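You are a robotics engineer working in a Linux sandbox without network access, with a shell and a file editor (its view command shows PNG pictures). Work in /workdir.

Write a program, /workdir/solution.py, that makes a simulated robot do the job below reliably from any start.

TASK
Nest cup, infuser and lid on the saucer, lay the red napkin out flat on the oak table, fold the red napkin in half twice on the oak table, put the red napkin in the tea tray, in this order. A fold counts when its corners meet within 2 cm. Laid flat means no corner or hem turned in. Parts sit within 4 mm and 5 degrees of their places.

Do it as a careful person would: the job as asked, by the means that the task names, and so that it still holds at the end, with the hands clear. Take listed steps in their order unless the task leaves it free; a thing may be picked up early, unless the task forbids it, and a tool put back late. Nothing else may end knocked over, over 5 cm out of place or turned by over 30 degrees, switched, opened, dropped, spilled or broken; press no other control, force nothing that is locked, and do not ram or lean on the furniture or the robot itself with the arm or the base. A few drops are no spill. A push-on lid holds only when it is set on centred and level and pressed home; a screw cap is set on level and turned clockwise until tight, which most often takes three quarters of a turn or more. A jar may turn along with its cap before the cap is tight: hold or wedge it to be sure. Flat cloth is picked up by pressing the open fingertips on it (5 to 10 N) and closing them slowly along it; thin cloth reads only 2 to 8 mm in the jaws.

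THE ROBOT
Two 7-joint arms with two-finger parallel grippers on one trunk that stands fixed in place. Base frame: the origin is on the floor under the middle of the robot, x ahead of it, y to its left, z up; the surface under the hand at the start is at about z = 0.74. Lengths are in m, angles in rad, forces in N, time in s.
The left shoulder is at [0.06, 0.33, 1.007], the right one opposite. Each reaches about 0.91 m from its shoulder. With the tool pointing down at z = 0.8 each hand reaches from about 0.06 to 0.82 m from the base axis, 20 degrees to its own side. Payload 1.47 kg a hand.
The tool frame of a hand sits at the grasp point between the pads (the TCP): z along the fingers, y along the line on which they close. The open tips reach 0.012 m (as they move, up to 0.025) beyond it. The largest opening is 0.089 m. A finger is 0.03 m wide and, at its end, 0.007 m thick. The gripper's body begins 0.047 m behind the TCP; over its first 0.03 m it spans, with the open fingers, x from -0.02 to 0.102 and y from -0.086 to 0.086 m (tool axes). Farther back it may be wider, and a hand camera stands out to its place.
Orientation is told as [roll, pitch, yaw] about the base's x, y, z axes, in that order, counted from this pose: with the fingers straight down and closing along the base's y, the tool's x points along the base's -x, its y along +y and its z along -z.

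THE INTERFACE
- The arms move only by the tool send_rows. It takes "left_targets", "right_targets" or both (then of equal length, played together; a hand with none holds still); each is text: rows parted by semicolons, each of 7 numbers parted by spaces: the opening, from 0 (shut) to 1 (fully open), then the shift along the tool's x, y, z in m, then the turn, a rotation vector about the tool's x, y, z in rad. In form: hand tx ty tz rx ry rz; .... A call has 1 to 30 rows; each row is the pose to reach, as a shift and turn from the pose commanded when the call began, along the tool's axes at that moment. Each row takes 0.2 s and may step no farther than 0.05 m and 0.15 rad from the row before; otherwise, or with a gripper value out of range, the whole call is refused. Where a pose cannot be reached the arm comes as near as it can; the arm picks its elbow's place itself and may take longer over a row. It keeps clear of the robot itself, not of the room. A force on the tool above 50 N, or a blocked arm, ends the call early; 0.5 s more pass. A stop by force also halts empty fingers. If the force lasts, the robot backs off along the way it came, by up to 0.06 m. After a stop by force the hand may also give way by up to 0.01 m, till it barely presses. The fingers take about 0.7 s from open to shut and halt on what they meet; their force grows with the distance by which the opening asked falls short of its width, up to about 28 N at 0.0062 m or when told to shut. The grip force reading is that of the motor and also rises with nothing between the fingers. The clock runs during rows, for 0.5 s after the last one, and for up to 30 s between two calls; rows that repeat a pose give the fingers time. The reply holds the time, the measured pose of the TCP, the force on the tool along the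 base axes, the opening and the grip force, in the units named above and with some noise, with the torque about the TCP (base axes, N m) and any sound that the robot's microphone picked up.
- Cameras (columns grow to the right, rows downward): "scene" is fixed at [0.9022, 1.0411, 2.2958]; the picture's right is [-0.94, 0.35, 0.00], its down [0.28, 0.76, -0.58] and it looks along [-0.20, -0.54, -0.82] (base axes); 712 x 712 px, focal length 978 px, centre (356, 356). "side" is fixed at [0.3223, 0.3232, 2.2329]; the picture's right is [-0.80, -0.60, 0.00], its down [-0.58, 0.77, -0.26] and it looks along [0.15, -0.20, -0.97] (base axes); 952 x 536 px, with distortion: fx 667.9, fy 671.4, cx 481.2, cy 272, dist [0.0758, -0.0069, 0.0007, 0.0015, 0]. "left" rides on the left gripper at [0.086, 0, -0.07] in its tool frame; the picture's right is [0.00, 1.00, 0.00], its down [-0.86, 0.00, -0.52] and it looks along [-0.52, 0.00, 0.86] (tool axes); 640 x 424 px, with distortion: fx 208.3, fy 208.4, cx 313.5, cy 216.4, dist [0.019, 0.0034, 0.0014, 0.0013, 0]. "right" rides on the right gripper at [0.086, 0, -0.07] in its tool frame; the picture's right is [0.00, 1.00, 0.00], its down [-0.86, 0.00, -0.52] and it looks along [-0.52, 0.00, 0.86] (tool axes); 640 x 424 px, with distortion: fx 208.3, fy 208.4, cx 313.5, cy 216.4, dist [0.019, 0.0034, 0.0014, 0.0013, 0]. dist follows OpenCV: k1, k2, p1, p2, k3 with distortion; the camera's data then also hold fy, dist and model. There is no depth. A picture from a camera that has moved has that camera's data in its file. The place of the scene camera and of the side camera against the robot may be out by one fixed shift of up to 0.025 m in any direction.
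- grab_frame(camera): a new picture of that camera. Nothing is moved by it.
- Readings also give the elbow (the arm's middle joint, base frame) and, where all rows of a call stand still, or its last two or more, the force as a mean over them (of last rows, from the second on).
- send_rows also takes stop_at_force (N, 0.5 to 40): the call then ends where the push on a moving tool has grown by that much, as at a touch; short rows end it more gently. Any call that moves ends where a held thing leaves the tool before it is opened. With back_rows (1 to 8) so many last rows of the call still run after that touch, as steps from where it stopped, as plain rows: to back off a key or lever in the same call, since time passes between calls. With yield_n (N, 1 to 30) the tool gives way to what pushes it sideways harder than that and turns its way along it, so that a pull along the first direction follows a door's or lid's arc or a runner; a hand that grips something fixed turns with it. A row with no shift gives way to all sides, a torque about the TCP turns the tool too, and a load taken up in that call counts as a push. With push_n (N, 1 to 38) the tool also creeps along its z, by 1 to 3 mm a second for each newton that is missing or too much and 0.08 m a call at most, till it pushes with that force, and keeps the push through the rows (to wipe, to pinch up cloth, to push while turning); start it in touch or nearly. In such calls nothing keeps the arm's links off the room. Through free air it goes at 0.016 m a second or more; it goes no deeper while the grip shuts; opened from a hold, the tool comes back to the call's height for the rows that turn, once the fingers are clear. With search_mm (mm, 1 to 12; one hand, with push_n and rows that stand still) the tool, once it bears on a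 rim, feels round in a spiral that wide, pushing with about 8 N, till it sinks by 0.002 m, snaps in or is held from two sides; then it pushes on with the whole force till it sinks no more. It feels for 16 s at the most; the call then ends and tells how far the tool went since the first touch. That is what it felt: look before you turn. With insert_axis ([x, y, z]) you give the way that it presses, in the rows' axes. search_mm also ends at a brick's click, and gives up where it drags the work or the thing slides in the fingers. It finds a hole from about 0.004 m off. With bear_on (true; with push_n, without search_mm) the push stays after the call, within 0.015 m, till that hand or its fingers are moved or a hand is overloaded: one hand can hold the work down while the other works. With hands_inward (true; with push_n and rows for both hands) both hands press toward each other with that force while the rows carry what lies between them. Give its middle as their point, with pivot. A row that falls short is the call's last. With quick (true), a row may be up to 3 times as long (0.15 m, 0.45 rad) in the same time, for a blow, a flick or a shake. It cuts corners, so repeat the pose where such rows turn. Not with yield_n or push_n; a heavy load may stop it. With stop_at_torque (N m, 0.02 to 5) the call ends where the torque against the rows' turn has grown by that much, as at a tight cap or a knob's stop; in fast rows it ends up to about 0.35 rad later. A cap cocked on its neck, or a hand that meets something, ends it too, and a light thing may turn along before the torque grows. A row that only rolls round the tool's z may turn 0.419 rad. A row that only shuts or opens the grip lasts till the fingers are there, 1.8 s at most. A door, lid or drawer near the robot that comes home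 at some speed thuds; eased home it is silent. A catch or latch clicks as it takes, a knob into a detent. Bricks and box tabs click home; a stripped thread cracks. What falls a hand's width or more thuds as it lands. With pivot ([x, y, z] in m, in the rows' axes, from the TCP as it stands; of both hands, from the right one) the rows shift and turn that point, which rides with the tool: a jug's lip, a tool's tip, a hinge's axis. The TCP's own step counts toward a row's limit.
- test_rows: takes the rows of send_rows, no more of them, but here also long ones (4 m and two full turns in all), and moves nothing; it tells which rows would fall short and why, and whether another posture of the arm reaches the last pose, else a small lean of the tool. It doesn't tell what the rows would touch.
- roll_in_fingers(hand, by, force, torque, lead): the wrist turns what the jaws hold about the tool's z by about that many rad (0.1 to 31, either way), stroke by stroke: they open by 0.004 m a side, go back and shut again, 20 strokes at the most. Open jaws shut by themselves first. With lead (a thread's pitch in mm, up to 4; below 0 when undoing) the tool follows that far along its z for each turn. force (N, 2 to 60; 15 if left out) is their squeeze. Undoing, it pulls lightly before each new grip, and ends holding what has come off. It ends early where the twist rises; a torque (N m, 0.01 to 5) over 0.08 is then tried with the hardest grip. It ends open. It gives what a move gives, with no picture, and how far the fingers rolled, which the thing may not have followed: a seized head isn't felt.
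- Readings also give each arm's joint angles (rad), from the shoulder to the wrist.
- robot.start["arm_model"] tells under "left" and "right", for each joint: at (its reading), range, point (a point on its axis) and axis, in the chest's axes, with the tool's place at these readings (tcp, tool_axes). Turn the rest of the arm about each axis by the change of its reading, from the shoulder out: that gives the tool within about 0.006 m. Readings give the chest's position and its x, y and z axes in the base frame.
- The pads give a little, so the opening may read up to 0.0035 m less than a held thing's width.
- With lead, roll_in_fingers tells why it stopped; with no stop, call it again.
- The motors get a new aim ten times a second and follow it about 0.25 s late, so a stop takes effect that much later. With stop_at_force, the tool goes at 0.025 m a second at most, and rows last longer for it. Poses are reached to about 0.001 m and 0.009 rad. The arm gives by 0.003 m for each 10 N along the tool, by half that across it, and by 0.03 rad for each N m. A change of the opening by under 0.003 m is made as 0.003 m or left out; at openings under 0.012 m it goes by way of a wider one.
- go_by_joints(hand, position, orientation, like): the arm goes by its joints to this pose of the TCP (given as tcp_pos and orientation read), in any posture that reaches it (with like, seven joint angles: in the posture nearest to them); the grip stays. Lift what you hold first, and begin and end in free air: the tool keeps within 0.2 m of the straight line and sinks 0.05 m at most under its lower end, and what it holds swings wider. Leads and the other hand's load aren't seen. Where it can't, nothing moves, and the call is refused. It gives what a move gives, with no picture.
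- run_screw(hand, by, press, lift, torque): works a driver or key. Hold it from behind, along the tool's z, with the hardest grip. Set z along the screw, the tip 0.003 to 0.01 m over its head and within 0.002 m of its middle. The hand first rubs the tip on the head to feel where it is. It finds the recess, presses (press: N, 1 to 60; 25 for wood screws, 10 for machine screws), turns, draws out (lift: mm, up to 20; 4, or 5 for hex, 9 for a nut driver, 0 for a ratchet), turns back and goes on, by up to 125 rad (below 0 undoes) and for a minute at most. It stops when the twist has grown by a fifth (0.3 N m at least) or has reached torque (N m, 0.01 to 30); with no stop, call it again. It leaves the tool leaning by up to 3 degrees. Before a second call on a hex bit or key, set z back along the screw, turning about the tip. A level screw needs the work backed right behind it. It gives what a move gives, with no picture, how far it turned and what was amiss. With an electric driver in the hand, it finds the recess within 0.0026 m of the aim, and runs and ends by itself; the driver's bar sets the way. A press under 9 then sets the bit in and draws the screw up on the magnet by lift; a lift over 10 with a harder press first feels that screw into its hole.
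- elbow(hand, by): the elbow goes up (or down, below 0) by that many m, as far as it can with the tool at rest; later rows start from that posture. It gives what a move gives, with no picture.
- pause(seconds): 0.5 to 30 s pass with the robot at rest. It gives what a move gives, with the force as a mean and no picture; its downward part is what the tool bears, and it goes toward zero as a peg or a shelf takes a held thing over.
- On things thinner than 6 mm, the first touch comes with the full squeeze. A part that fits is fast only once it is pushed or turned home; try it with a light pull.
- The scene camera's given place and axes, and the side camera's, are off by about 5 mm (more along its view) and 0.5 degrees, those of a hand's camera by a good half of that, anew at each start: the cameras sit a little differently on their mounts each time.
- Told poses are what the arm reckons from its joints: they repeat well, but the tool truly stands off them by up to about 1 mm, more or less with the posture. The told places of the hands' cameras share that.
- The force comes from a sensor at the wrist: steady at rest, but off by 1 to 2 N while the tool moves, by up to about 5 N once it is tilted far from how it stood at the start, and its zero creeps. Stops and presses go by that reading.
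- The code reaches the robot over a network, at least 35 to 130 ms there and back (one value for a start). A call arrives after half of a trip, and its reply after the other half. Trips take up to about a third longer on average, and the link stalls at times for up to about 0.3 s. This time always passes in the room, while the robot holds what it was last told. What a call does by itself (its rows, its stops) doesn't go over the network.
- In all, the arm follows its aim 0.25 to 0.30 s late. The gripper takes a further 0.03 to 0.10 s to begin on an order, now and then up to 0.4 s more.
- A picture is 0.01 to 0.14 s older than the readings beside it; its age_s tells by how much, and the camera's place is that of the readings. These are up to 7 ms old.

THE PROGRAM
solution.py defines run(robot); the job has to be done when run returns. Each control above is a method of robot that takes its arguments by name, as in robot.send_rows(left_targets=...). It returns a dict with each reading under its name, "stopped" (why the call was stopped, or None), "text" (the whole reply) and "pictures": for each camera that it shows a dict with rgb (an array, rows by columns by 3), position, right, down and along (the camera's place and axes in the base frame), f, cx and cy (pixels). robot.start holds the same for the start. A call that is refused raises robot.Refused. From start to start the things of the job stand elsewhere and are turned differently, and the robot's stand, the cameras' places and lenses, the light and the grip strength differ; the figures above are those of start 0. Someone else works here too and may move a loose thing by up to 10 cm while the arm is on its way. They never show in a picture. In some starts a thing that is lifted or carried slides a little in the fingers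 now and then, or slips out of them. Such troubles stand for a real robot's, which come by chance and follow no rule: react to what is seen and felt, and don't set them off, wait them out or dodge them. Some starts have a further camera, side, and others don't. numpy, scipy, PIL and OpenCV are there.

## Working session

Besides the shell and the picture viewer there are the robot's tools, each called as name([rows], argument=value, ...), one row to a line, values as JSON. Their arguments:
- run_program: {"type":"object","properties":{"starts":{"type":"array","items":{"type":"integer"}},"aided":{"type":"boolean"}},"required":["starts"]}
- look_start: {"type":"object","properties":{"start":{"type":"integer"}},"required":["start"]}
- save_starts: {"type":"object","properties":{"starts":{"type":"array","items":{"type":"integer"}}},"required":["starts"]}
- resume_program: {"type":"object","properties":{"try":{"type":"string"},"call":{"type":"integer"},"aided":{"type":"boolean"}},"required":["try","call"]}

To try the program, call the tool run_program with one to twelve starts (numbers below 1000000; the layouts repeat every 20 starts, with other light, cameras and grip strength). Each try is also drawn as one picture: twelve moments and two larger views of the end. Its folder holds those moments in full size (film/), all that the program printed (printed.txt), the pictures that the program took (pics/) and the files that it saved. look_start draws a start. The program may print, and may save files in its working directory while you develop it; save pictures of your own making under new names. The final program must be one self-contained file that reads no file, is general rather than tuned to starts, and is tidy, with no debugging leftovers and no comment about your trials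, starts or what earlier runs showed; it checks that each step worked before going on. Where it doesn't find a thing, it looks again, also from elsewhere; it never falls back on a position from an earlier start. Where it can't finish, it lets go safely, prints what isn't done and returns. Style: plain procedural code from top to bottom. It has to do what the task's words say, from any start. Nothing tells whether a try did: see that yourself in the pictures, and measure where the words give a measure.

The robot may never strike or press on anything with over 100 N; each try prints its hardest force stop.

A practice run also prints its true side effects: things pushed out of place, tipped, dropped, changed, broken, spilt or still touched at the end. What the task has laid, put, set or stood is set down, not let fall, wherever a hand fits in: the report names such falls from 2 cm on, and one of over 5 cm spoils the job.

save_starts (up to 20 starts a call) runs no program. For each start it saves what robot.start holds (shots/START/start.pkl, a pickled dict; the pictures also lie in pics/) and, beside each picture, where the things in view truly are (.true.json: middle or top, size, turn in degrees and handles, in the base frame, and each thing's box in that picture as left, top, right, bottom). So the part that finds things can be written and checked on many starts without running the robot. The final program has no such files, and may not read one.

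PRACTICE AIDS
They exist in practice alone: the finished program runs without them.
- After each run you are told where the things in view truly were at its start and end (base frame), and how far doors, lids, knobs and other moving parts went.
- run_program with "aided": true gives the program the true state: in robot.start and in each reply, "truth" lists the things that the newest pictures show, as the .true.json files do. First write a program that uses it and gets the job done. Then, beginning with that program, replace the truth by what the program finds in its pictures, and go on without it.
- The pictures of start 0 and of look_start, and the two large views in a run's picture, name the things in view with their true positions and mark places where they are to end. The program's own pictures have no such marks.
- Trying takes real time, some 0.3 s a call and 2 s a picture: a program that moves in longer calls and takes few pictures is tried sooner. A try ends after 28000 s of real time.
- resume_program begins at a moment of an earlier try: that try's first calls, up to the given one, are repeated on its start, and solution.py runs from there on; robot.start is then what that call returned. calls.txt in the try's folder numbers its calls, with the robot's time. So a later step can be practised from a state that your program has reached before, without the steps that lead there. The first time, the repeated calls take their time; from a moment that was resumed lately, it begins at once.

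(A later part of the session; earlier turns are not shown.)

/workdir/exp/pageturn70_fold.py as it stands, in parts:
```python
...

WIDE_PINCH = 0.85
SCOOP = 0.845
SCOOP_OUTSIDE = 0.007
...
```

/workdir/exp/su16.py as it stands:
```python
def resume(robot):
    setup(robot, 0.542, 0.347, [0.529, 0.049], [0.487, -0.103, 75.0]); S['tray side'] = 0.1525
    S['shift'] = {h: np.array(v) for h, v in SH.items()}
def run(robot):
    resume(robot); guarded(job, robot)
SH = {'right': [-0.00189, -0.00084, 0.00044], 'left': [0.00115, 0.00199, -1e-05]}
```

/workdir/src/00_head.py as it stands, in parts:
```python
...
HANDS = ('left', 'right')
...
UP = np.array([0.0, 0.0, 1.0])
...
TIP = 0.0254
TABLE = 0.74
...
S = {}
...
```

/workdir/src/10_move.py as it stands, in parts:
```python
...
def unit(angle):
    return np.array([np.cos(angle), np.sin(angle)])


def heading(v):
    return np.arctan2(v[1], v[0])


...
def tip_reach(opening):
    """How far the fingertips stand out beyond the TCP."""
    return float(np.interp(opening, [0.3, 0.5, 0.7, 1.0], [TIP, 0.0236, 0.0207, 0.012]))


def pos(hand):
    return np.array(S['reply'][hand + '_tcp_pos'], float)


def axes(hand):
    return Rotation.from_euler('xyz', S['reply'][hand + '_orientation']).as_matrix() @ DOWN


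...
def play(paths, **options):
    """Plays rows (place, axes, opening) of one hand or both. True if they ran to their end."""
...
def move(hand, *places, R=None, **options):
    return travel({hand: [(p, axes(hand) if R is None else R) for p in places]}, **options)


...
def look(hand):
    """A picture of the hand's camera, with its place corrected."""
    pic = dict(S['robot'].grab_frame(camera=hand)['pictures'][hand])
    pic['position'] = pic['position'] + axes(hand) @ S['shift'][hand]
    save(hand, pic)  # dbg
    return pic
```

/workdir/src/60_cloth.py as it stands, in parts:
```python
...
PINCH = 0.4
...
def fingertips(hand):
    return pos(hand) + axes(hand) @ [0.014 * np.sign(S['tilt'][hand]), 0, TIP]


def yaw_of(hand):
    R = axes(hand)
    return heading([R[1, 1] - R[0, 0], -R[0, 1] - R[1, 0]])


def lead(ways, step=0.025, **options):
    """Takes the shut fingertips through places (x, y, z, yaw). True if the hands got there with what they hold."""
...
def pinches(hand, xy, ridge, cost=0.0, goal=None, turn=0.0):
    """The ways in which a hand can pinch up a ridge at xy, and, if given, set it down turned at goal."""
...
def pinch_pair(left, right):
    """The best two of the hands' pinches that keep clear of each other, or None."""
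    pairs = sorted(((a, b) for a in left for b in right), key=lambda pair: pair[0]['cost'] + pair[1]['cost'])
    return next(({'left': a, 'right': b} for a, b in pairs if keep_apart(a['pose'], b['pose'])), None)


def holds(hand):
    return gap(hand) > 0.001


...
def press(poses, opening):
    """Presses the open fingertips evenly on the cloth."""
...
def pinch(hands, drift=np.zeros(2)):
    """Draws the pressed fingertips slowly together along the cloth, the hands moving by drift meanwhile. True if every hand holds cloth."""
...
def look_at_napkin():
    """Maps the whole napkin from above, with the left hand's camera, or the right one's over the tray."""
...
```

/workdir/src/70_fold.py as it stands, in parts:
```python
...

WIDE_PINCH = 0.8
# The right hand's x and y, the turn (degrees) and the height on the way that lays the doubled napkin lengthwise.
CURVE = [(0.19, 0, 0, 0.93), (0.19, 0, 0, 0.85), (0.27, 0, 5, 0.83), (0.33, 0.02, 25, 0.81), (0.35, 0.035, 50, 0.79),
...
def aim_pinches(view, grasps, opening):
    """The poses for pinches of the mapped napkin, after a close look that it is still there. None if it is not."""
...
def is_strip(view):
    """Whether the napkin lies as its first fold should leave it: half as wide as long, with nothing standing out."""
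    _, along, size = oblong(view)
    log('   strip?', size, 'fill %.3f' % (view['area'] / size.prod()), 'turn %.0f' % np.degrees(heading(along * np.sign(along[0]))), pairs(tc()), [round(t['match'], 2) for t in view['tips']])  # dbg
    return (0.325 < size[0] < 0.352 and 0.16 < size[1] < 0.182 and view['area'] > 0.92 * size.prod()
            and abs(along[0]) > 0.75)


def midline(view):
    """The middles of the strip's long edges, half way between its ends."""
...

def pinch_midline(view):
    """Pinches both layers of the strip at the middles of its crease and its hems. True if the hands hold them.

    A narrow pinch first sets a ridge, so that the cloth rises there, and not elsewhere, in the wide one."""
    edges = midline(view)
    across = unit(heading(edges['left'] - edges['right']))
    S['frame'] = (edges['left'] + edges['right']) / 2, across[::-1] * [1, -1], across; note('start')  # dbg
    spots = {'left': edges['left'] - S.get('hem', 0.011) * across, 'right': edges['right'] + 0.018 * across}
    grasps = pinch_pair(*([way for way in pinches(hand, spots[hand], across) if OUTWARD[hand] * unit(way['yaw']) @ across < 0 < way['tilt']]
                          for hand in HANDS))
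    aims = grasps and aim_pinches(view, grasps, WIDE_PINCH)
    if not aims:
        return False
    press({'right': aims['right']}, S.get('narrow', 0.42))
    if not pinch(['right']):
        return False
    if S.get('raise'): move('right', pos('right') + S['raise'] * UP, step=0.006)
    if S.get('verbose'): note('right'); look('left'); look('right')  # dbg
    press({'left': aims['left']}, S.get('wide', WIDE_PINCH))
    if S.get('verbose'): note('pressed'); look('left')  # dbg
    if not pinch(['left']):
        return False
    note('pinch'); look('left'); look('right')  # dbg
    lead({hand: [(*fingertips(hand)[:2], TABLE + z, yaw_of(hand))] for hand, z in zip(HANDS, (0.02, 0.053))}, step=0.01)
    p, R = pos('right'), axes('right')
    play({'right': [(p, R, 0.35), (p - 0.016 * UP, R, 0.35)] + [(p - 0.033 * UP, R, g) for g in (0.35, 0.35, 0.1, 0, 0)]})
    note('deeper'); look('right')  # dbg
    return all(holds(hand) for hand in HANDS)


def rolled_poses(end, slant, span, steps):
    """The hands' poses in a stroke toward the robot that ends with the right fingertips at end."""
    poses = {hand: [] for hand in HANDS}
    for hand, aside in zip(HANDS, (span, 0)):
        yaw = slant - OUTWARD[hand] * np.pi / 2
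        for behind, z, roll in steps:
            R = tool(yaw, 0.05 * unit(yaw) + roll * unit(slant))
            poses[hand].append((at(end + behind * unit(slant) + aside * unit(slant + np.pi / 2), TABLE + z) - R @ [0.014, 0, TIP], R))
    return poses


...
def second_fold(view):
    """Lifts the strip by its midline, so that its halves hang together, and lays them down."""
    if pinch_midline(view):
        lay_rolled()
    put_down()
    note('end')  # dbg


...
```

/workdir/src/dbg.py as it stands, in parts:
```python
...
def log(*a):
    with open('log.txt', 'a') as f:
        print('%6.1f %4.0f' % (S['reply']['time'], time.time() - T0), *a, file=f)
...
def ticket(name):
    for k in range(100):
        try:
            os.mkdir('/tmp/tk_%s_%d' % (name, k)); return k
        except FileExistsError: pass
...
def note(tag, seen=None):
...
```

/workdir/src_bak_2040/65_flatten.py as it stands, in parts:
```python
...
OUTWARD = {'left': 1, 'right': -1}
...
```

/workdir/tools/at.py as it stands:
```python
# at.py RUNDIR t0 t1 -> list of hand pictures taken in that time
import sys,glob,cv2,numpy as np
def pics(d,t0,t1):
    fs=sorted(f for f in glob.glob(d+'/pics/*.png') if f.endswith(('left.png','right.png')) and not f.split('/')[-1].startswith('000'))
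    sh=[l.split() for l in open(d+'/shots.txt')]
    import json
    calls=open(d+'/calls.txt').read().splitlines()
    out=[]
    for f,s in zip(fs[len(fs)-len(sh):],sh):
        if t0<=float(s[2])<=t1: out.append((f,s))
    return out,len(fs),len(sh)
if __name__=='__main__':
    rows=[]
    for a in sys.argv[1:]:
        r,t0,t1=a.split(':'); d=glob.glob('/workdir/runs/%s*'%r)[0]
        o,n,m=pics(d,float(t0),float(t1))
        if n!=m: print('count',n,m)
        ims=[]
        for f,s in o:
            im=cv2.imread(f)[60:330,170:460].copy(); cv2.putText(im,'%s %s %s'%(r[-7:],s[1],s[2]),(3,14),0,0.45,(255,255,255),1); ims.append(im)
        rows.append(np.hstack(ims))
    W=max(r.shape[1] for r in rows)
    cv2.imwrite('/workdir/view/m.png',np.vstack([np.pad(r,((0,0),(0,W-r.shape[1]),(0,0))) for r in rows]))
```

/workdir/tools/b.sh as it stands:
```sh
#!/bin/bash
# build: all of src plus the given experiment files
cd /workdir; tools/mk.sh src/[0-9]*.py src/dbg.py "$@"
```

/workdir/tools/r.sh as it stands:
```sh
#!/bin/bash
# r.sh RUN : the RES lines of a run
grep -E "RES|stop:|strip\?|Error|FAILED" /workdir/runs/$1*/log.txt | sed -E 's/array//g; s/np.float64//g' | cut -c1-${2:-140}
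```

```bash
cd /workdir; cat src/60_cloth.py; cat src/dbg.py; cat exp/w1.py; cat exp/q1.py
```

```text
# ---------------------------------------------------------------- handling cloth

# Balls (x, y, z in tool axes, radius) that cover a hand and its wrist.
HAND_BALLS = np.array([[0, 0, 0, 0.03], [0, 0.05, -0.07, 0.04], [0, -0.05, -0.07, 0.04], [0.075, 0, -0.075, 0.04],
                       [0, 0, -0.13, 0.06], [0, 0, -0.2, 0.06], [0, 0, -0.27, 0.08]])
HOVER = np.array([0.035, 0.0, 0.08])
PINCH = 0.4
SKIM = 0.033


def in_reach(hand, p, R, margin=0.0):
    """Whether the arm is long enough for a pose."""
    arm = p - 0.247 * R[:, 2] - at(SHOULDER[hand], 1.007)
    axial = arm @ R[:, 2]
    return np.hypot(np.sqrt(arm @ arm - axial ** 2) - 0.076, axial) < 0.635 - margin


def wrist_turn(hand, xy, yaw):
    """How far a hand with this yaw is turned from the middle of its wrist's range."""
    return wrap(yaw - np.pi - heading(xy[:2] - SHOULDER[hand]))


def balls(p, R):
    return np.c_[p + HAND_BALLS[:, :3] @ R.T, HAND_BALLS[:, 3]]


def room(a, b):
    return (np.linalg.norm(a[:, None, :3] - b[:, :3], axis=-1) - a[:, None, 3] - b[:, 3]).min()


def tea_room(p, R):
    return room(balls(p, R), np.array([[*S['stack'], z, r] for z, r in ((0.76, 0.045), (0.80, 0.035), (0.83, 0.035))]))


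def tips_at(hand, tip, yaw, tilt=0.0):
    """The pose with the low edge of the shut fingertips at a place, leaning outward if the reach needs it."""
    out = unit(heading(tip[:2] - SHOULDER[hand]))
    for lean in np.arange(0, 1.3, 0.02):
        R = tool(yaw, unit(yaw) * tilt + out * lean)
        p = tip - R @ [0.014 * np.sign(tilt), 0, TIP]
        if in_reach(hand, p, R, 0.008):
            break
    return p + 0.01 * np.sin(lean) * UP, R


def fingertips(hand):
    return pos(hand) + axes(hand) @ [0.014 * np.sign(S['tilt'][hand]), 0, TIP]


def yaw_of(hand):
    R = axes(hand)
    return heading([R[1, 1] - R[0, 0], -R[0, 1] - R[1, 0]])


def lead(ways, step=0.025, **options):
    """Takes the shut fingertips through places (x, y, z, yaw). True if the hands got there with what they hold."""
    poses = {}
    for hand, way in ways.items():
        way = np.array([[*fingertips(hand), yaw_of(hand)], *way])
        way[:, 3] = [wrist_turn(hand, w, w[3]) for w in way]
        fine = np.concatenate([np.linspace(a, b, 3)[1:] for a, b in zip(way, way[1:])])
        poses[hand] = [tips_at(hand, w[:3], w[3] + np.pi + heading(w[:2] - SHOULDER[hand]), S['tilt'][hand]) for w in fine]
    return travel(poses, step=step, **options)


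def stands(hand, xy, yaw, tilt):
    """Whether a hand can put its fingertips on the table there. Its pose, or None."""
    R = tool(yaw, unit(yaw) * tilt)
    p = at(xy, ground(xy)) - R @ [0.014 * np.sign(tilt), 0, TIP]
    if abs(wrist_turn(hand, xy, yaw)) < 2.5 and in_reach(hand, p + 0.02 * UP, R, 0.004):
        if tea_room(p, R) > 0.01 and tea_room(p - R @ HOVER, R) > 0 and abs(tray_room(xy) + 0.006) > 0.045:
            return p, R


def pinches(hand, xy, ridge, cost=0.0, goal=None, turn=0.0):
    """The ways in which a hand can pinch up a ridge at xy, and, if given, set it down turned at goal."""
    ways = []
    for yaw in heading(ridge) + np.array([0, np.pi]):
        for tilt in (0, -0.2, -0.35, 0.2, -0.5, 0.35, -0.65):
            pose = stands(hand, xy, yaw, tilt)
            if pose:
                twist = abs(wrist_turn(hand, xy, yaw))
                misfit = goal is not None and not (stands(hand, goal, yaw + turn, tilt) and abs(wrist_turn(hand, xy, yaw) + turn) < 3.1)
                ways.append({'cost': cost + 0.5 * abs(tilt) + 0.08 * twist + 0.6 * misfit, 'pose': pose, 'xy': xy, 'yaw': yaw, 'tilt': tilt})
    return ways


def keep_apart(left, right):
    """Whether the hands, and the arms as seen from above, keep clear of each other at two poses."""
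    arms = [np.linspace(SHOULDER[hand], (p - 0.247 * R[:, 2])[:2], 12) for hand, (p, R) in zip(HANDS, (left, right))]
    return (np.linalg.norm(arms[0][:, None] - arms[1], axis=-1).min() > 0.13
            and all(room(*(balls(p - R @ back, R) for p, R in (left, right))) > 0.02 for back in (HOVER, 0 * HOVER)))


def pinch_pair(left, right):
    """The best two of the hands' pinches that keep clear of each other, or None."""
    pairs = sorted(((a, b) for a in left for b in right), key=lambda pair: pair[0]['cost'] + pair[1]['cost'])
    return next(({'left': a, 'right': b} for a, b in pairs if keep_apart(a['pose'], b['pose'])), None)


def holds(hand):
    return gap(hand) > 0.001


def hover(hand, grasp, back=HOVER):
    """Brings the hand over a pinch, with the place in its camera's view."""
    p, R = grasp['pose']
    p = p - R @ back
    if pos(hand)[2] > 0.9:
        go(hand, *tips_at(hand, at(p, 0.91), grasp['yaw'], grasp['tilt']))
    S['tilt'][hand] = grasp['tilt']
    return move(hand, p, R=R, opening=PINCH)


def roll_torque(hand):
    return axes(hand)[:, 0] @ S['reply'][hand + '_ft_torque']


def press(poses, opening):
    """Presses the open fingertips evenly on the cloth."""
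    rise = (tip_reach(opening) - TIP + 0.003) * UP
    travel({hand: [(p + rise + 0.03 * UP, R), (p + rise, R)] for hand, (p, R) in poses.items()}, step=0.02, opening=opening)
    S['unloaded'] = {hand: roll_torque(hand) for hand in poses}
    play({hand: [(pos(hand), axes(hand), opening)] * 5 for hand in poses}, push_n=7)
    balance(list(poses))


def balance(hands):
    """Rolls the pressing hands till both fingers of each bear the same."""
    for _ in range(3):
        uneven = {hand: roll_torque(hand) - S['unloaded'][hand] for hand in hands}
        log('   uneven', np.round(list(uneven.values()), 2))  # dbg
        if max(map(abs, uneven.values())) < 0.045:
            return
        give = 0.025 + 0.00005 / (S['opening'][hands[0]] * WIDEST / 2 + 0.0035) ** 2
        play({hand: [(pos(hand), axes(hand) @ Rotation.from_rotvec([give * torque, 0, 0]).as_matrix(), S['opening'][hand])] * 3
              for hand, torque in uneven.items()}, push_n=7)


def pinch(hands, drift=np.zeros(2)):
    """Draws the pressed fingertips slowly together along the cloth, the hands moving by drift meanwhile. True if every hand holds cloth."""
    start = max(S['opening'][hand] for hand in hands)
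    openings = [*np.linspace(start, 0.1, round((start - 0.1) / 0.06) + 1), 0, 0]
    play({hand: [(pos(hand) + at(drift, 0) * (1 - max(g, 0.1) / start), axes(hand), g) for g in openings] for hand in hands}, push_n=7)
    travel({hand: [(pos(hand) + 0.012 * UP, axes(hand))] for hand in hands}, step=0.006)
    log('   pinched', [gap(h) for h in hands])  # dbg
    return all(holds(hand) for hand in hands)


def lift_off(hands):
    """Takes the open hands up from the cloth."""
    lead({hand: [(*fingertips(hand)[:2], z, yaw_of(hand)) for z in (fingertips(hand)[2] + 0.02, max(fingertips(hand)[2] + 0.03, 0.9))]
          for hand in hands}, step=0.04)


def unpinch(hands):
    """Opens the hands on the table under a light push, so that the fingers draw their ridges out flat again."""
    lead({hand: [(*fingertips(hand)[:2], ground(fingertips(hand)) + 0.003, yaw_of(hand))] for hand in hands}, step=0.01)
    rows = {}
    for hand in hands:
        held = S['held'].pop(hand, {})
        width = held.get('opening', PINCH) + 0.08
        openings = np.r_[[0] * 4, np.linspace(0.08, width, round(width / 0.06))]
        spreads = np.clip(openings / width - 0.3, 0, 1) * 0.004 * (len(hands) == 2)
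        flap, end = (held.get(key, 0) * at(unit(heading(axes(hand)[:, k])), 0) for key, k in (('flap', 1), ('end', 0)))
        rows[hand] = [(pos(hand) + flap * g * WIDEST / 2 + end * s, axes(hand), g) for g, s in zip(openings, spreads)]
        if 'kind' in held:
            S['released'].append(((fingertips(hand) + flap * 0.05)[:2], held['kind']))
    snap(hands, 'down')  # dbg
    play(rows, push_n=6)
    snap(hands, 'open')  # dbg
    lift_off(hands)


def put_down():
    """Lays whatever the hands hold on the table, drawn out, and lets go."""
    for hand in HANDS:
        if S['opening'][hand] < 0.05 and not holds(hand):
            S['held'].pop(hand, None)
            grip([hand], PINCH)
            lift_off([hand])
            park(hand)
    hands = [hand for hand in HANDS if S['opening'][hand] < 0.05]
    if len(hands) == 1 and fingertips(hands[0])[2] > 0.85:
        lay_in_line(hands[0])
    elif hands and min(fingertips(hand)[2] for hand in hands) > 0.79:
        ahead = at([max(0.0, 0.5 - min(fingertips(hand)[0] for hand in hands)), 0], 0)
        lead({hand: [(*(fingertips(hand) + ahead), yaw_of(hand))] for hand in hands})
    if hands:
        unpinch(hands)


def skim(hand, goal, yaw):
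    """Lowers the hand straight down and draws the cloth along the table for the last bit, which keeps its hem out."""
    lead({hand: [(*fingertips(hand)[:2], TABLE + 0.006, yaw), (*goal, TABLE + 0.005, yaw)]}, step=0.008)


def lay_in_line(hand):
    """Lets the napkin hang from one hand and lays it out at full length, toward the robot's right."""
    far, near = np.array([0.70, S['lane'] + 0.07 * OUTWARD[hand]]), np.array([0.35, S['lane'] - 0.1])
    yaw = np.pi + heading(near - SHOULDER[hand]) + np.clip(wrist_turn(hand, fingertips(hand), yaw_of(hand)), -1.5, 1.5)
    lead({hand: [(*fingertips(hand)[:2], 1.0 if tray_room(pos(hand)) > 0 else 1.22, yaw_of(hand)), (*far, 1.17, yaw)]}, step=0.04, hold=2)
    if lead({hand: [(*(near + SKIM * unit(heading(far - near))), TABLE + 0.04, yaw)]}, step=0.03):
        skim(hand, near, yaw)
    S['napkin'] = (far + near) / 2


def look_at_napkin():
    """Maps the whole napkin from above, with the left hand's camera, or the right one's over the tray."""
    middle, height = S['napkin'], 0.44 if S['fold side'] is None else 0.32
    for attempt in range(7):
        hand, other = HANDS if tray_room(middle) > 0 else HANDS[::-1]
        if pos(hand)[2] < 0.95:
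            move(hand, at(pos(hand), 1.0))
        park(other)
        R = tool(np.pi, (0.22, 0))
        p = at(middle, TABLE + height) - R @ [0.086, 0, -0.07]
        while not in_reach(hand, p, R):
            p[:2] -= 0.01 * unit(heading(p[:2] - SHOULDER[hand]))
        go(hand, p, R)
        view = map_cloth(look(hand), middle, 0.36)
        if view is None:
            middle = np.array([(0.45, 0.68)[attempt % 2], (S['edge'] - 0.2, 0.0, -0.15)[attempt // 2 % 3]])
            continue
        middle = S['napkin'] = (view['outline'].min(0) + view['outline'].max(0)) / 2
        if view['whole'] or attempt > 2:
            view['tips'] = find_tips(view)
            for xy, kind in S['released']:
                tip = min(view['tips'], key=lambda t: np.linalg.norm(t['at'] - xy), default=None)
                if tip and np.linalg.norm(tip['at'] - xy) < 0.04 and tip['match'] < TRUE_CORNER:
                    tip.update(kind=kind, known=True)
            show(view)  # dbg
            return view
        height = 0.50
    raise Failed('the napkin is not found')


def pinch_tips(tips, grasps):
    """Pinches tips of the napkin, after a close look that they are still there."""
    aims = {}
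    S['tried'] += [tip['at'] for tip in tips.values()]
    for hand, tip in tips.items():
        if not hover(hand, grasps[hand]):
            return False
        view = map_cloth(look(hand), tip['at'], 0.12)
        near = [t for t in find_tips(view) if np.linalg.norm(t['at'] - tip['at']) < 0.025] if view else []
        seen = max(near, key=lambda t: t['match'] - 10 * np.linalg.norm(t['at'] - tip['at']), default=tip)
        log('   close look', hand, len(near), (seen['at'] - tip['at']) * 1000, '%.2f %.2f' % (tip['match'], seen['match']))  # dbg
        if not near and (view is None or tip['match'] > TRUE_CORNER or sample(view, 'mask', grasps[hand]['xy'][None])[0] < 0.5):
            return False
        p, R = grasps[hand]['pose']
        aims[hand] = (p + at(seen['at'] - tip['at'], 0), R)
    S['held'] = {hand: dict(grasps[hand], kind=tip['kind']) if is_corner(tip) else grasps[hand] for hand, tip in tips.items()}
    S['released'] = []
    press(aims, PINCH)
    if not pinch(list(aims)):
        return False
    S['tried'] = []
    return True


def is_corner(tip):
    return tip['match'] > TRUE_CORNER or 'known' in tip

import time, pickle
T0 = time.time()
np.set_printoptions(precision=4, suppress=True, linewidth=220)
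def log(*a):
    with open('log.txt', 'a') as f:
        print('%6.1f %4.0f' % (S['reply']['time'], time.time() - T0), *a, file=f)
def save(hand, pic):
    S['n'] = S.get('n', 0) + 1
    with open('shots.txt', 'a') as f:
        print(S['n'], hand, S['reply']['time'], *S['shift'][hand], file=f)
def truth(name, cam='scene'):
    for t in S['robot'].grab_frame(camera=cam).get('truth', []):
        if name in t['name'] and 'centre' in t: return t
def true_log(name, cam, tag=''):
    if 'truth' not in S['robot'].start: return
    t = truth(name, cam)
    if t: log('   TRUE', tag, name, {k: v for k, v in t.items() if k in ('centre', 'tilt', 'foot_top_z', 'own_corners', 'lies_open', 'top_z')})
    return t

def show(v, text=''):
    t = true_log('napkin', 'scene')
    im = np.uint8(np.clip(v['top'] - 8, 0, 255))[::-1, ::-1].copy(); n = im.shape[0]
    P = lambda p: (int(round(n - 1 - (p[1] - v['corner'][1]) / RES)), int(round(n - 1 - (p[0] - v['corner'][0]) / RES)))
    for p in v['outline'][::3]: im[P(p)[1], P(p)[0]] = (0, 0, 255)
    for p in (t['own_corners'] if t else ()): cv2.circle(im, P(p), 6, (0, 255, 255), 2)
    for k in v.get('tips', ()):
        cv2.line(im, P(k['at']), P(k['at'] + 0.02 * k['in']), (0, 255, 0) if k['match'] > 0.75 else (255, 0, 255) if 'known' in k else (0, 0, 0), 2)
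        q = P(k['at'] - 0.018 * k['in']); cv2.putText(im, '%d' % (k['match'] * 100), (q[0] - 12, q[1] + 5), 0, 0.6, (0, 0, 0), 2)
    c = P((v['outline'].min(0) + v['outline'].max(0)) / 2); h = 220
    im = np.pad(im, ((h, h), (h, h), (0, 0)))[c[1]:c[1] + 2 * h, c[0]:c[0] + 2 * h].copy()
    S['v'] = S.get('v', 0) + 1
    cv2.putText(im, '%d t%.0f A%.2f %s %s' % (S['v'], S['reply']['time'], v['area'] / SIDE ** 2, t and t['lies_open'], text), (3, 432), 0, 0.7, (255, 255, 255), 2)
    cv2.imwrite('v%02d.jpg' % S['v'], im[:, :, ::-1])
import os
def ticket(name):
    for k in range(100):
        try:
            os.mkdir('/tmp/tk_%s_%d' % (name, k)); return k
        except FileExistsError: pass
def setup(robot, edge=0.54, lane=0.25, stack=(0.49, -0.45), tray=(0.481, -0.357, 23)):
    begin(robot); S.update(edge=edge, lane=lane, stack=np.array(stack), tray=np.array(tray[:2])); S['tray way'] = unit(np.radians(tray[2]))
    for h in HANDS:
        if gap(h) < 0.012: S['opening'][h] = 0.0
def tc(cam='scene'):
    return np.array(truth('napkin', cam)['own_corners'])

import traceback
def guarded(f, *a):
    try:
        return f(*a)
    except Failed as e:
        print('FAILED', e); log('FAILED', e)
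    except Exception as e:
        print('CRASH', repr(e)[:100]); log(traceback.format_exc())

FILM = []
def snap(hands, tag):
    if not S.get('snap'): return
    for hand in hands:
        pic = S['robot'].grab_frame(camera=hand)['pictures'][hand]
        u, v = project(pic, (pos(hand) + axes(hand) @ [0.014, 0, TIP])[None])[0][0].astype(int)
        im = pic['rgb'][max(v - 70, 0):v + 40, u - 90:u + 90, ::-1].copy()
        cv2.putText(im, '%s %s %.0f' % (hand[0], tag, S['reply']['time']), (2, 10), 0, 0.35, (255, 255, 255), 1)
        FILM.append(im); cv2.imwrite('f%03d_%s.png' % (len(FILM), tag), im)

def pairs(c):
    d = np.linalg.norm(c[:, None] - c, axis=-1)
    return np.round(1000 * np.sort(d[np.triu_indices(4, 1)]))
def note(tag, seen=None):
    if 'truth' not in S['robot'].start: return
    middle, along, across = S['frame']
    loc = lambda p: np.round(1000 * (np.asarray(p)[..., :2] - middle) @ np.array([along, across]).T).astype(int)
    c = tc()
    if tag == 'start' and 'top' in S:
        T, B = (k[np.argsort(c[k, :2] @ along)] for k in (S['top'][:2], S['top'][2:])); S['order'] = [B[0], T[0], T[1], B[1]]
    elif tag == 'start' or 'order' not in S: S['order'] = np.argsort(c[:, :2] @ along + np.sign((c[:, :2] - middle) @ along) * 10 + c[:, 2] * 20)
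    c = c[S['order']]
    log('RES', tag, 'a', loc(c)[:, 0], 's', loc(c)[:, 1], 'z', np.round(1000 * (c[:, 2] - TABLE)).astype(int), 'max', int(pairs(c)[-1]),
        *([None if seen[h] is None else loc(seen[h]) for h in HANDS] if seen else ['tip', loc(fingertips('left')), gap('left'), gap('right')]))
def mark_top():
    if 'truth' in S['robot'].start: S['top'] = np.argsort(tc()[:, 0])
def job(robot):
    begin(robot)
    survey()
    nest_tea()
    choose_lane()
    log('lane', S['lane'], S['tray side'], S['edge'], S['stack'], S['tray'], np.degrees(heading(S['tray way'])), S['shift'])
    folds = tries = 0
    for _ in range(40):
        if time.time() - T0 > 1450: return print('timeout', folds)
        view = look_at_napkin()
        pickle.dump(({k: view[k] for k in ('outline', 'area', 'middle', 'tips', 'corner')}, np.float16(view['red']), S['fold side'], tc()), open('view%02d.pkl' % S['v'], 'wb'))
        corners = flat_corners(view)
        if tray_room(view['middle']) < 0:
            print('in tray', S['reply']['time'], is_packet(view), pairs(tc()))
            spread_further(view); folds = 0
        elif corners is not None:
            S['fold side'] = None
            first_fold(view, corners); folds, tries = 1, 0
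        elif folds == 2 and (is_packet(view) or pairs(tc())[-1] < 21) and tries < 4:
            tries += 1
            carry_to_tray(view)
        elif folds and is_strip(view) and tries < 2:
            second_fold(view); folds = 2; tries += 1
        else:
            spread_further(view); folds = 0
def run(robot):
    guarded(job, robot)
CASES = [{'raise': 0.025}, {'raise': 0.03, 'narrow': 0.8}, dict(wide=0.65), dict()]
def job(robot):
    k = ticket('q1f'); S.update(CASES[k], verbose=True); log('RES case', CASES[k])
    S['napkin'] = np.array([0.48, S['lane']])
    view = look_at_napkin(); is_strip(view); second_fold(view)
```

resume_program(try="195_start16", call=138, aided=true)

```text
start 16: the program ran to its end; ended at 235 s after 13 calls; force stops 0; side effects: napkin is still touched; picture: runs/196_start16/film.png
truly, at the start (base frame, m): green cup middle [0.439, -0.069, 0.783], turned 75.0 degrees; steel infuser middle [0.545, -0.098, 0.777], turned 75.0 degrees; green lid middle [0.466, -0.18, 0.761], turned 75.0 degrees; red napkin middle [0.625, 0.385, 0.756], its own corners [[0.659, 0.438, 0.74], [0.722, 0.393, 0.747], [0.698, 0.253, 0.741], [0.494, 0.433, 0.741]], 34% lying open; oak table top [0.624, -0.085, 0.74], turned 90.0 degrees; tea tray top [0.487, -0.103, 0.746], turned -105.0 degrees; tea tray middle [0.487, -0.103, 0.751], turned -105.0 degrees; saucer middle [0.529, 0.049, 0.752], turned 75.0 degrees
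truly, at the end (base frame, m): green cup middle [0.439, -0.069, 0.783], turned 75.0 degrees; steel infuser middle [0.545, -0.098, 0.777], turned 75.0 degrees; green lid middle [0.466, -0.18, 0.761], turned 75.0 degrees; red napkin middle [0.494, 0.296, 0.756], its own corners [[0.588, 0.404, 0.741], [0.363, 0.343, 0.741], [0.365, 0.339, 0.748], [0.582, 0.404, 0.742]], 35% lying open; oak table top [0.624, -0.085, 0.74], turned 90.0 degrees; tea tray top [0.487, -0.103, 0.746], turned -105.0 degrees; saucer middle [0.529, 0.049, 0.752], turned 75.0 degrees; tea tray middle [0.487, -0.103, 0.751], turned -105.0 degrees
```

```bash
cd /workdir; tools/r.sh 196; python tools/at.py 196:0:9999
```

```text
 224.7   33 RES case {'z': 0.05, 'pitch': 0.3, 'low': 0.006, 'op': 0.85}
 224.7   34 RES start a [-164 -163  161  165] s [63 59 72 69] z [ 1 10  1  1] max 329 tip [ 1 90] 0.0356 0.0031
 226.7   42 RES raised a [-143 -142  140  145] s [61 57 67 66] z [1 9 1 1] max 288 tip [ 1 90] 0.0356 0.0031
 229.4   53 RES low a [-143 -142  140  144] s [61 57 67 65] z [1 9 1 1] max 287 tip [ 0 66] 0.0757 0.0031
 234.7   73 RES pinch a [-115 -114  112  118] s [73 68 79 77] z [1 8 2 1] max 233 tip [ 0 67] 0.0109 0.0031
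```

View /workdir/view/m.png

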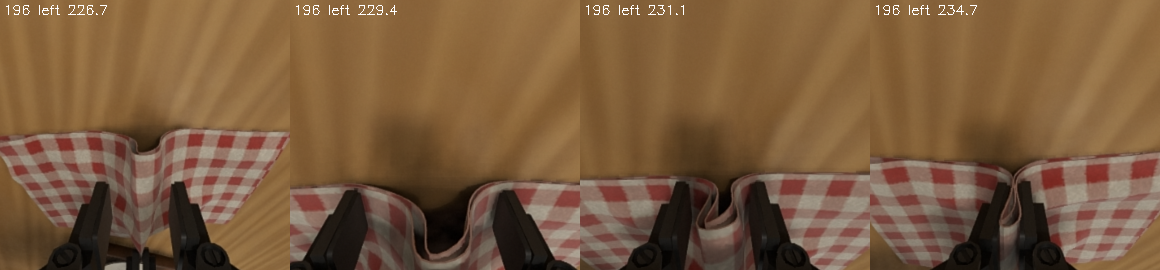

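```bash
cd /workdir; cp -r src src_bak_2145; python - <<'E'
import re
s=open('src/70_fold.py').read()
a=s.index("def pinch_midline"); b=s.index("def rolled_poses")
new='''def pinch_midline(view):
    """Takes both layers of the strip at the middles of its crease and its hems. True if the hands hold them.

    The right hand lifts the crease into a tent, on which the left one closes without dragging one layer over the other."""
    edges = midline(view)
    across = unit(heading(edges['left'] - edges['right']))
    S['frame'] = (edges['left'] + edges['right']) / 2, across[::-1] * [1, -1], across; note('start')  # dbg
    spots = {'left': edges['left'] - S.get('hem', 0.011) * across, 'right': edges['right'] + 0.018 * across}
    grasps = pinch_pair(*([way for way in pinches(hand, spots[hand], across) if OUTWARD[hand] * unit(way['yaw']) @ across < 0 < way['tilt']]
                          for hand in HANDS))
    aims = grasps and aim_pinches(view, grasps, WIDE_PINCH)
    if not aims:
        return False
    press({'right': aims['right']}, PINCH)
    if not pinch(['right']):
        return False
    S['tilt']['right'] += S.get('pitch', 0.3)
    lead({'right': [(*fingertips('right')[:2], TABLE + S.get('z', 0.05), yaw_of('right'))]}, step=0.008)
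    S['tilt']['right'] -= S.get('pitch', 0.3)
    note('raised')  # dbg
    p, R = aims['left']
    low = lambda opening: p + (tip_reach(opening) - TIP + S.get('low', 0.006)) * UP
    move('left', p + 0.05 * UP, low(WIDE_PINCH), R=R, opening=WIDE_PINCH, step=0.012)
    look('left')  # dbg
    play({'left': [(low(g), R, g) for g in (0.7, 0.55, 0.4, 0.25, 0.1, 0, 0)]})
    note('pinch'); look('left'); look('right')  # dbg
    lead({hand: [(*fingertips(hand)[:2], TABLE + z, yaw_of(hand))] for hand, z in zip(HANDS, (0.02, 0.053))}, step=0.01)
    p, R = pos('right'), axes('right')
    play({'right': [(p, R, 0.35), (p - 0.016 * UP, R, 0.35)] + [(p - 0.033 * UP, R, g) for g in (0.35, 0.35, 0.1, 0, 0)]})
    note('deeper'); look('right')  # dbg
    return all(holds(hand) for hand in HANDS)


'''
s=s[:a]+new+s[b:]
s=s.replace("WIDE_PINCH = 0.8\n","WIDE_PINCH = 0.85\n")
open('src/70_fold.py','w').write(s)
E
cat > exp/q1.py <<'E'
CASES = [{}, {'z': 0.04, 'pitch': 0.0}, {'z': 0.07}, dict()]
def job(robot):
    k = ticket('q1g'); S.update(CASES[k], verbose=True); log('RES case', CASES[k])
    S['napkin'] = np.array([0.48, S['lane']])
    view = look_at_napkin(); is_strip(view); second_fold(view)
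E
tools/b.sh exp/su16.py exp/q1.py; cat src/10_move.py src/65_flatten.py
```

```text
built
# ---------------------------------------------------------------- moving

def wrap(angle):
    return (angle + np.pi) % (2 * np.pi) - np.pi


def unit(angle):
    return np.array([np.cos(angle), np.sin(angle)])


def heading(v):
    return np.arctan2(v[1], v[0])


def at(xy, z):
    return np.array([xy[0], xy[1], z])


def tool(yaw=np.pi, lean=(0.0, 0.0)):
    """Tool axes: fingers down, turned by yaw, then leaning toward the level vector lean by its length."""
    return Rotation.from_rotvec([lean[1], -lean[0], 0]).as_matrix() @ Rotation.from_rotvec(yaw * UP).as_matrix() @ DOWN


def tip_reach(opening):
    """How far the fingertips stand out beyond the TCP."""
    return float(np.interp(opening, [0.3, 0.5, 0.7, 1.0], [TIP, 0.0236, 0.0207, 0.012]))


def pos(hand):
    return np.array(S['reply'][hand + '_tcp_pos'], float)


def axes(hand):
    return Rotation.from_euler('xyz', S['reply'][hand + '_orientation']).as_matrix() @ DOWN


def gap(hand):
    return S['reply'][hand + '_finger_gap']


def rows_text(hand, rows):
    p0, R0 = pos(hand), axes(hand)
    lines = ([g, *(R0.T @ (p - p0)), *Rotation.from_matrix(R0.T @ R).as_rotvec()] for p, R, g in rows)
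    return '; '.join(' '.join('%.5f' % v for v in line) for line in lines)


def play(paths, **options):
    """Plays rows (place, axes, opening) of one hand or both. True if they ran to their end."""
    n = max(len(rows) for rows in paths.values())
    paths = {hand: rows + rows[-1:] * (n - len(rows)) for hand, rows in paths.items()}
    for i in range(0, n, 30):
        targets = {hand + '_targets': rows_text(hand, rows[i:i + 30]) for hand, rows in paths.items()}
        reply = S['reply'] = S['robot'].send_rows(**targets, **options)
        for hand, rows in paths.items():
            S['opening'][hand] = rows[i:i + 30][-1][2]
        if reply['stopped'] or any('out of reach' in key for key in reply):
            log('   stop:', (reply['stopped'] or str([(k, v) for k, v in reply.items() if 'out of reach' in k]))[:170], {h: pos(h) for h in paths})  # dbg
            return False
    return True


def travel(ways, step=0.04, hold=0, opening=None, **options):
    """Takes the hands through their poses (place, axes) along straight lines, in step with each other."""
    rows = {hand: [(pos(hand), axes(hand), S['opening'][hand] if opening is None else opening)] for hand in ways}
    for poses in zip(*ways.values()):
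        legs = {}
        for hand, (p1, R1) in zip(ways, poses):
            p0, R0, g = rows[hand][-1]
            legs[hand] = (p0, R0, g, p1 - p0, Rotation.from_matrix(R0.T @ R1).as_rotvec())
        n = int(max(max(np.linalg.norm(d) / step, np.linalg.norm(w) / 0.13) for *_, d, w in legs.values())) + 1
        for hand, (p0, R0, g, d, w) in legs.items():
            rows[hand] += [(p0 + d * k / n, R0 @ Rotation.from_rotvec(w * k / n).as_matrix(), g) for k in range(1, n + 1)]
    return play({hand: r[1:] + r[-1:] * hold for hand, r in rows.items()}, **options)


def move(hand, *places, R=None, **options):
    return travel({hand: [(p, axes(hand) if R is None else R) for p in places]}, **options)


def grip(hands, *openings):
    return play({hand: [(pos(hand), axes(hand), g) for g in openings] for hand in hands})


def touch_down(hand, depth, force=3):
    """Lowers the hand by depth at the most. True if it met something."""
    move(hand, pos(hand) - depth * UP, step=0.004, stop_at_force=force)
    return bool(S['reply']['stopped'])


def jump(hand, p, R):
    """Goes to a pose through free air, ending with the elbow up. True if the arm got there."""
    side = 1 if hand == 'right' else -1
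    swing = side * heading((p - 0.25 * R[:, 2])[:2] - SHOULDER[hand])
    yaw = heading([R[1, 1] - R[0, 0], -R[0, 1] - R[1, 0]])
    like = [swing, 0.3, 0, 1.7, 0, 1.2, wrap(swing + np.pi - side * yaw)]
    try:
        S['reply'] = S['robot'].go_by_joints(hand=hand, position=[float(v) for v in p], like=[float(v) for v in like],
                                             orientation=Rotation.from_matrix(R @ DOWN).as_euler('xyz').tolist())
    except S['robot'].Refused as e:
        log('   jump refused', hand, p, yaw, str(e)[:80])  # dbg
        return False
    return np.linalg.norm(pos(hand) - p) < 0.01


def look(hand):
    """A picture of the hand's camera, with its place corrected."""
    pic = dict(S['robot'].grab_frame(camera=hand)['pictures'][hand])
    pic['position'] = pic['position'] + axes(hand) @ S['shift'][hand]
    save(hand, pic)  # dbg
    return pic

# ---------------------------------------------------------------- laying the napkin flat

NEAR_HEM = 0.30
INSET, FLAP = 0.013, 0.034
# Strokes (x, z) of the hands. Drawn over the table's near edge, a hem that is turned under comes out again.
OVER_THE_EDGE = [(0.19, 1.08), (0.19, 0.94), (0.30, 0.91), (0.50, 0.795)]
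TOWARD_THE_ROBOT = [(0.71, 1.08), (0.70, 1.04), (0.62, 1.005), (0.43, 0.80)]


def choose_lane():
    """y of the middle of the free strip of table on which the napkin is worked."""
    way = S['tray way']
    sides = np.linspace(-0.5, 0.5, 21)
    tray = np.array([S['tray'] + a * TRAY_SIZE[0] * way + b * TRAY_SIZE[1] * np.array([-way[1], way[0]]) for a in sides for b in sides])
    S['tray side'] = tray[tray[:, 0] < 0.72, 1].max()
    S['lane'] = min(max(0.1, S['tray side'] + 0.25), (S['tray side'] + S['edge']) / 2)
    S['napkin'] = np.array([0.58, S['lane']])


def flat_corners(view):
    """The napkin's corners (near right, far right, far left, near left) if it lies flat, else None."""
    tips = sorted(view['tips'], key=lambda t: -t['match'])[:4]
    if len(tips) < 4 or tips[3]['match'] < 0.65:
        return None
    tips.sort(key=lambda t: heading(t['at'] - view['middle']))
    corners = np.array([t['at'] for t in tips])
    sides = np.roll(corners, -1, 0) - corners
    lengths = np.linalg.norm(sides, axis=1)
    out = np.max([(view['outline'] - c) @ [s[1], -s[0]] / n for c, s, n in zip(corners, sides, lengths)], axis=0)
    log('   flat?', lengths, 'area %.4f' % view['area'], 'out %.4f %.4f' % (out.min(), out.max()), [round(t['match'], 2) for t in tips])  # dbg
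    if lengths.min() > SIDE - 0.011 and out.min() > -0.011 and view['area'] > 0.975 * SIDE ** 2 and min(t['match'] for t in tips) > 0.75:
        return corners


def tip_worth(tip):
    failures = sum(np.linalg.norm(tip['at'] - xy) < 0.02 for xy in S['tried'])
    return tip['match'] + is_corner(tip) + 0.3 * max(0.0, 1.9 - tip['angle']) - 0.8 * failures


def neighbours(a, b):
    """Whether two tips are true corners with one hem between them: their checks then differ."""
    return is_corner(a) and is_corner(b) and (a['kind'] - b['kind']) % 2 == 1


def tip_pinches(hand, tip, toward, goal=None, then=None):
    """The ways to pinch a tip. The cloth rises best along its weave; the ridge should point toward the other hand."""
    if tip['match'] > TRUE_CORNER:
        u, v = sorted((unit(heading(tip['in']) + s * np.pi / 4) for s in (-1, 1)), key=lambda hem: -(hem @ toward))
        options = [(INSET * u + FLAP * v, u, -v, 0.0, INSET), (FLAP * u + INSET * v, v, -u, 0.6, FLAP + 0.017)]
    else:
        u = unit(heading(tip['in']) + np.clip(wrap(heading(toward) - heading(tip['in'])), -0.8, 0.8))
        options = [(0.028 * tip['in'], unit(tip['weave'] + k * np.pi / 2), -tip['in'], 0.2, 0.035) for k in (0, 1)]
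        options += [(0.026 * tip['in'], tip['in'], np.zeros(2), 0.0 if tip['angle'] < 1.1 else 0.5, 0.03)]
    turn = 0.0 if then is None else wrap(heading(then) - heading(u))
    return [dict(way, turn=turn, inset=inset, flap=np.sign(flap @ way['pose'][1][:2, 1]), end=np.sign(-offset @ way['pose'][1][:2, 0]))
            for offset, ridge, flap, cost, inset in options for way in pinches(hand, tip['at'] + offset, ridge, cost, goal, turn)]


def stroke_of(view, left, right):
    """The way along x in which the hands lead the napkin with its face up, and the x at which they end."""
    across = left['at'] - right['at']
    if (view['middle'] - right['at']) @ [across[1], -across[0]] > 0:
        return -1, NEAR_HEM + 0.035
    return 1, NEAR_HEM + SIDE - 0.045


def choose_tips(view):
    """The two tips that are best to lift the napkin by, and the pinches for them (None if out of reach)."""
    options = []
    heap = view['area'] < 0.8 * SIDE ** 2
    tips = sorted(view['tips'], key=tip_worth)[-6:]
    for a in tips:
        for b in tips:
            apart = a['at'] - b['at']
            diagonal = heap and is_corner(a) and is_corner(b) and not neighbours(a, b)
            if (0.12 if heap else 0.24) < np.linalg.norm(apart) < SIDE + 0.012 and apart[1] > -0.3 * abs(apart[0]) and not diagonal:
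                way, end = stroke_of(view, a, b)
                grasps = pinch_pair(*(tip_pinches(hand, tip, -side * apart, np.array([end, S['lane'] + side * 0.15]), [0, -side])
                                      for hand, tip, side in (('left', a, 1), ('right', b, -1))))
                worth = tip_worth(a) + tip_worth(b) + min(np.linalg.norm(apart), 0.3)
                if heap:
                    worth += neighbours(a, b) * (3 if grasps else 1) + 0.5 * apart[1]
                else:
                    worth += 3 * way - 2.5 * (apart[1] > abs(apart[0])) * S['unturned']
                if grasps:
                    worth += 0.6 - 0.5 * (grasps['left']['cost'] + grasps['right']['cost'])
                if grasps or (view['area'] < 0.45 * SIDE ** 2 and b['at'][0] > 0.5):
                    options.append((worth, a, b, grasps))
    if not options:
        return None, tips[-1], None
    left, right, grasps = max(options, key=lambda option: option[0])[1:]
    apart = left['at'] - right['at']
    S['unturned'] = not heap and apart[1] > abs(apart[0])
    return left, right, grasps


def drag(tip):
    """The left hand draws the napkin by a tip to where the right hand reaches it."""
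    goal = np.array([0.38, S['lane'] - 0.11])
    ways = [way for side in (-1, 1) for way in tip_pinches('left', tip, unit(heading(tip['in']) + side * 0.7))]
    grasp = min(ways, key=lambda way: way['cost'], default=None)
    if grasp is None:
        raise Failed('the napkin is out of reach')
    if pinch_tips({'left': tip}, {'left': grasp}):
        start = fingertips('left')[:2]
        if np.linalg.norm(start - goal) > 0.2:
            turn = wrap(heading(start - goal) - heading(tip['in']))
            yaw = np.pi + heading(goal - SHOULDER['left']) + np.clip(wrist_turn('left', goal, grasp['yaw']) + turn, -2.4, 2.4)
            lead({'left': [(*start, TABLE + 0.05, grasp['yaw']), (*(goal + SKIM * unit(heading(start - goal))), TABLE + 0.04, yaw)]})
            skim('left', goal, yaw)
            S['napkin'] = goal + [0.14, 0.11]
        else:
            lay_in_line('left')
    put_down()


def shake_out(view):
    """Lifts a napkin that is folded amiss by its best corner, so that it falls open, and lays it out. True if it was lifted."""
    hand = 'right' if tray_room(view['middle']) < 0 else 'left'
    inner = {'at': view['middle'], 'in': unit(0), 'match': 0.0, 'angle': np.pi, 'weave': 0.0}
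    options = [(tip_worth(tip) - way['cost'], tip, way) for tip in view['tips'] + [inner]
               for side in (-1, 1) for way in tip_pinches(hand, tip, unit(heading(tip['in']) + side * 0.7))]
    if not options:
        raise Failed('the napkin is out of reach')
    _, tip, grasp = max(options, key=lambda option: option[0])
    log('shake', hand, tip['at'], round(tip['match'], 2))  # dbg
    if hand == 'right':
        park('left')
    lifted = pinch_tips({hand: tip}, {hand: grasp})
    if lifted:
        lay_in_line(hand)
    put_down()
    return lifted


def spread_and_lay(view, left, right, grasps):
    """Lifts the napkin by two tips, draws them apart and lays it down in one long stroke."""
    if not pinch_tips({'left': left, 'right': right}, grasps):
        return put_down()
    way, end = stroke_of(view, left, right)
    yaws = {}
    for hand, grasp in grasps.items():
        spot = np.array([0.5, S['lane'] + OUTWARD[hand] * 0.15])
        yaws[hand] = np.pi + heading(spot - SHOULDER[hand]) + np.clip(wrist_turn(hand, spot, grasp['yaw']) + grasp['turn'], -2.5, 2.5)
    places = lambda half, *steps: {hand: [(x, S['lane'] + OUTWARD[hand] * half, z, yaws[hand]) for x, z in steps] for hand in HANDS}
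    half = np.linalg.norm(fingertips('left') - fingertips('right')) / 2
    full = (SIDE - grasps['left']['inset'] - grasps['right']['inset']) / 2 - 0.001
    if half > full - 0.006 or (neighbours(left, right) and view['area'] < 0.8 * SIDE ** 2):
        half = full = max(full, min(half, 0.152))
    log('   lay', 'way', way, 'half %.3f' % half, [(round(wrap(g['yaw']), 1), g['tilt'], round(g['turn'], 1), round(g['inset'], 3)) for g in grasps.values()])  # dbg
    if not (lead({hand: [(*fingertips(hand)[:2], 0.9, grasps[hand]['yaw'])] for hand in HANDS}, step=0.04)
            and lead(places(half, (0.44, 1.09)), step=0.04)):
        return put_down()
    if half < full:
        half = full if lead(places(full, (0.44, 1.09)), step=0.002, stop_at_force=2) else (fingertips('left') - fingertips('right'))[1] / 2 - 0.005
        log('   taut %.3f' % (2 * half), gap('left'), gap('right'))  # dbg
    stroke = OVER_THE_EDGE if way > 0 else TOWARD_THE_ROBOT
    if all(holds(hand) for hand in HANDS) and lead(places(half, (0.44, 1.09), stroke[0]), step=0.03, hold=3):
        snap(HANDS, 'hang')  # dbg
        if lead(places(half, *stroke[1:], (end - way * 0.03, TABLE + 0.036))):
            lead(places(half, (end - way * SKIM, TABLE + 0.005), (end, TABLE + 0.004)), step=0.008)
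    S['napkin'] = np.array([0.48, S['lane']])
    put_down()


def spread_further(view):
    """One step toward a flat napkin: by two tips if both hands reach them, else by one."""
    if view['area'] < 0.36 * SIDE ** 2 and S['fold side'] is not None or tray_room(view['middle']) < 0:
        if shake_out(view):
            S['fold side'] = None
        return
    left, right, grasps = choose_tips(view)
    log('pair' if grasps else 'drag', *[(t['at'], round(t['match'], 2), int(t['kind'])) for t in (left, right) if t])  # dbg
    if grasps:
        spread_and_lay(view, left, right, grasps)
    else:
        drag(right)
```

resume_program(try="116_start16", call=122, aided=true)

```text
start 16: the program ran to its end; ended at 263 s after 40 calls; force stops 0; side effects: none; picture: runs/197_start16/film.png
truly, at the start (base frame, m): green cup middle [0.439, -0.069, 0.783], turned 75.0 degrees; steel infuser middle [0.545, -0.098, 0.777], turned 75.0 degrees; green lid middle [0.466, -0.18, 0.761], turned 75.0 degrees; red napkin middle [0.625, 0.385, 0.756], its own corners [[0.659, 0.438, 0.74], [0.722, 0.393, 0.747], [0.698, 0.253, 0.741], [0.494, 0.433, 0.741]], 34% lying open; oak table top [0.624, -0.085, 0.74], turned 90.0 degrees; tea tray top [0.487, -0.103, 0.746], turned -105.0 degrees; tea tray middle [0.487, -0.103, 0.751], turned -105.0 degrees; saucer middle [0.529, 0.049, 0.752], turned 75.0 degrees
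truly, at the end (base frame, m): green cup middle [0.439, -0.069, 0.783], turned 75.0 degrees; steel infuser middle [0.545, -0.098, 0.777], turned 75.0 degrees; green lid middle [0.466, -0.18, 0.761], turned 75.0 degrees; red napkin middle [0.492, 0.262, 0.743], its own corners [[0.562, 0.352, 0.742], [0.561, 0.355, 0.742], [0.551, 0.353, 0.741], [0.555, 0.351, 0.744]], 26% lying open; oak table top [0.624, -0.085, 0.74], turned 90.0 degrees; tea tray top [0.487, -0.103, 0.746], turned -105.0 degrees; saucer middle [0.529, 0.049, 0.752], turned 75.0 degrees; tea tray middle [0.487, -0.103, 0.751], turned -105.0 degrees
```

```bash
cd /workdir; tools/r.sh 197; python tools/at.py 197:0:9999
```

```text
 205.0    1 RES case {}
 206.1    4    strip? [0.3405 0.1711] fill 0.961 turn 14 [  5.  10. 333. 333. 338. 338.] [0.93, 0.77, 0.9, 0.84]
 206.1    4 RES start a [-169 -168  164  169] s [76 70 81 80] z [ 1 10  1  1] max 338 tip [-63  61] 0.0424 0.0421
 228.1   52 RES raised a [-137 -136  135  140] s [61 56 67 65] z [1 9 1 1] max 277 tip [  0 100] 0.0356 0.0031
 238.6   81 RES pinch a [-117 -115  108  112] s [68 63 76 75] z [ 1 10  1  1] max 230 tip [-1 67] 0.0039 0.0031
 243.8  100 RES deeper a [-112 -112  103  108] s [69 64 76 75] z [1 9 1 1] max 221 tip [-1 67] 0.0039 0.0031
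 249.8  129 RES hang a [-192 -179 -196 -193] s [136 129 130 131] z [31 33 43 33] max 19 tip [-170  133] 0.0036 0.0031
 256.1  159 RES down a [-121 -111 -115 -123] s [138 137 135 136] z [2 1 4 2] max 12 tip [  0 132] 0.0036 0.0031
 263.3  176 RES end a [-123 -113 -116 -124] s [138 138 135 135] z [2 1 4 2] max 11 tip [-20 132] 0.0224 0.0224
```

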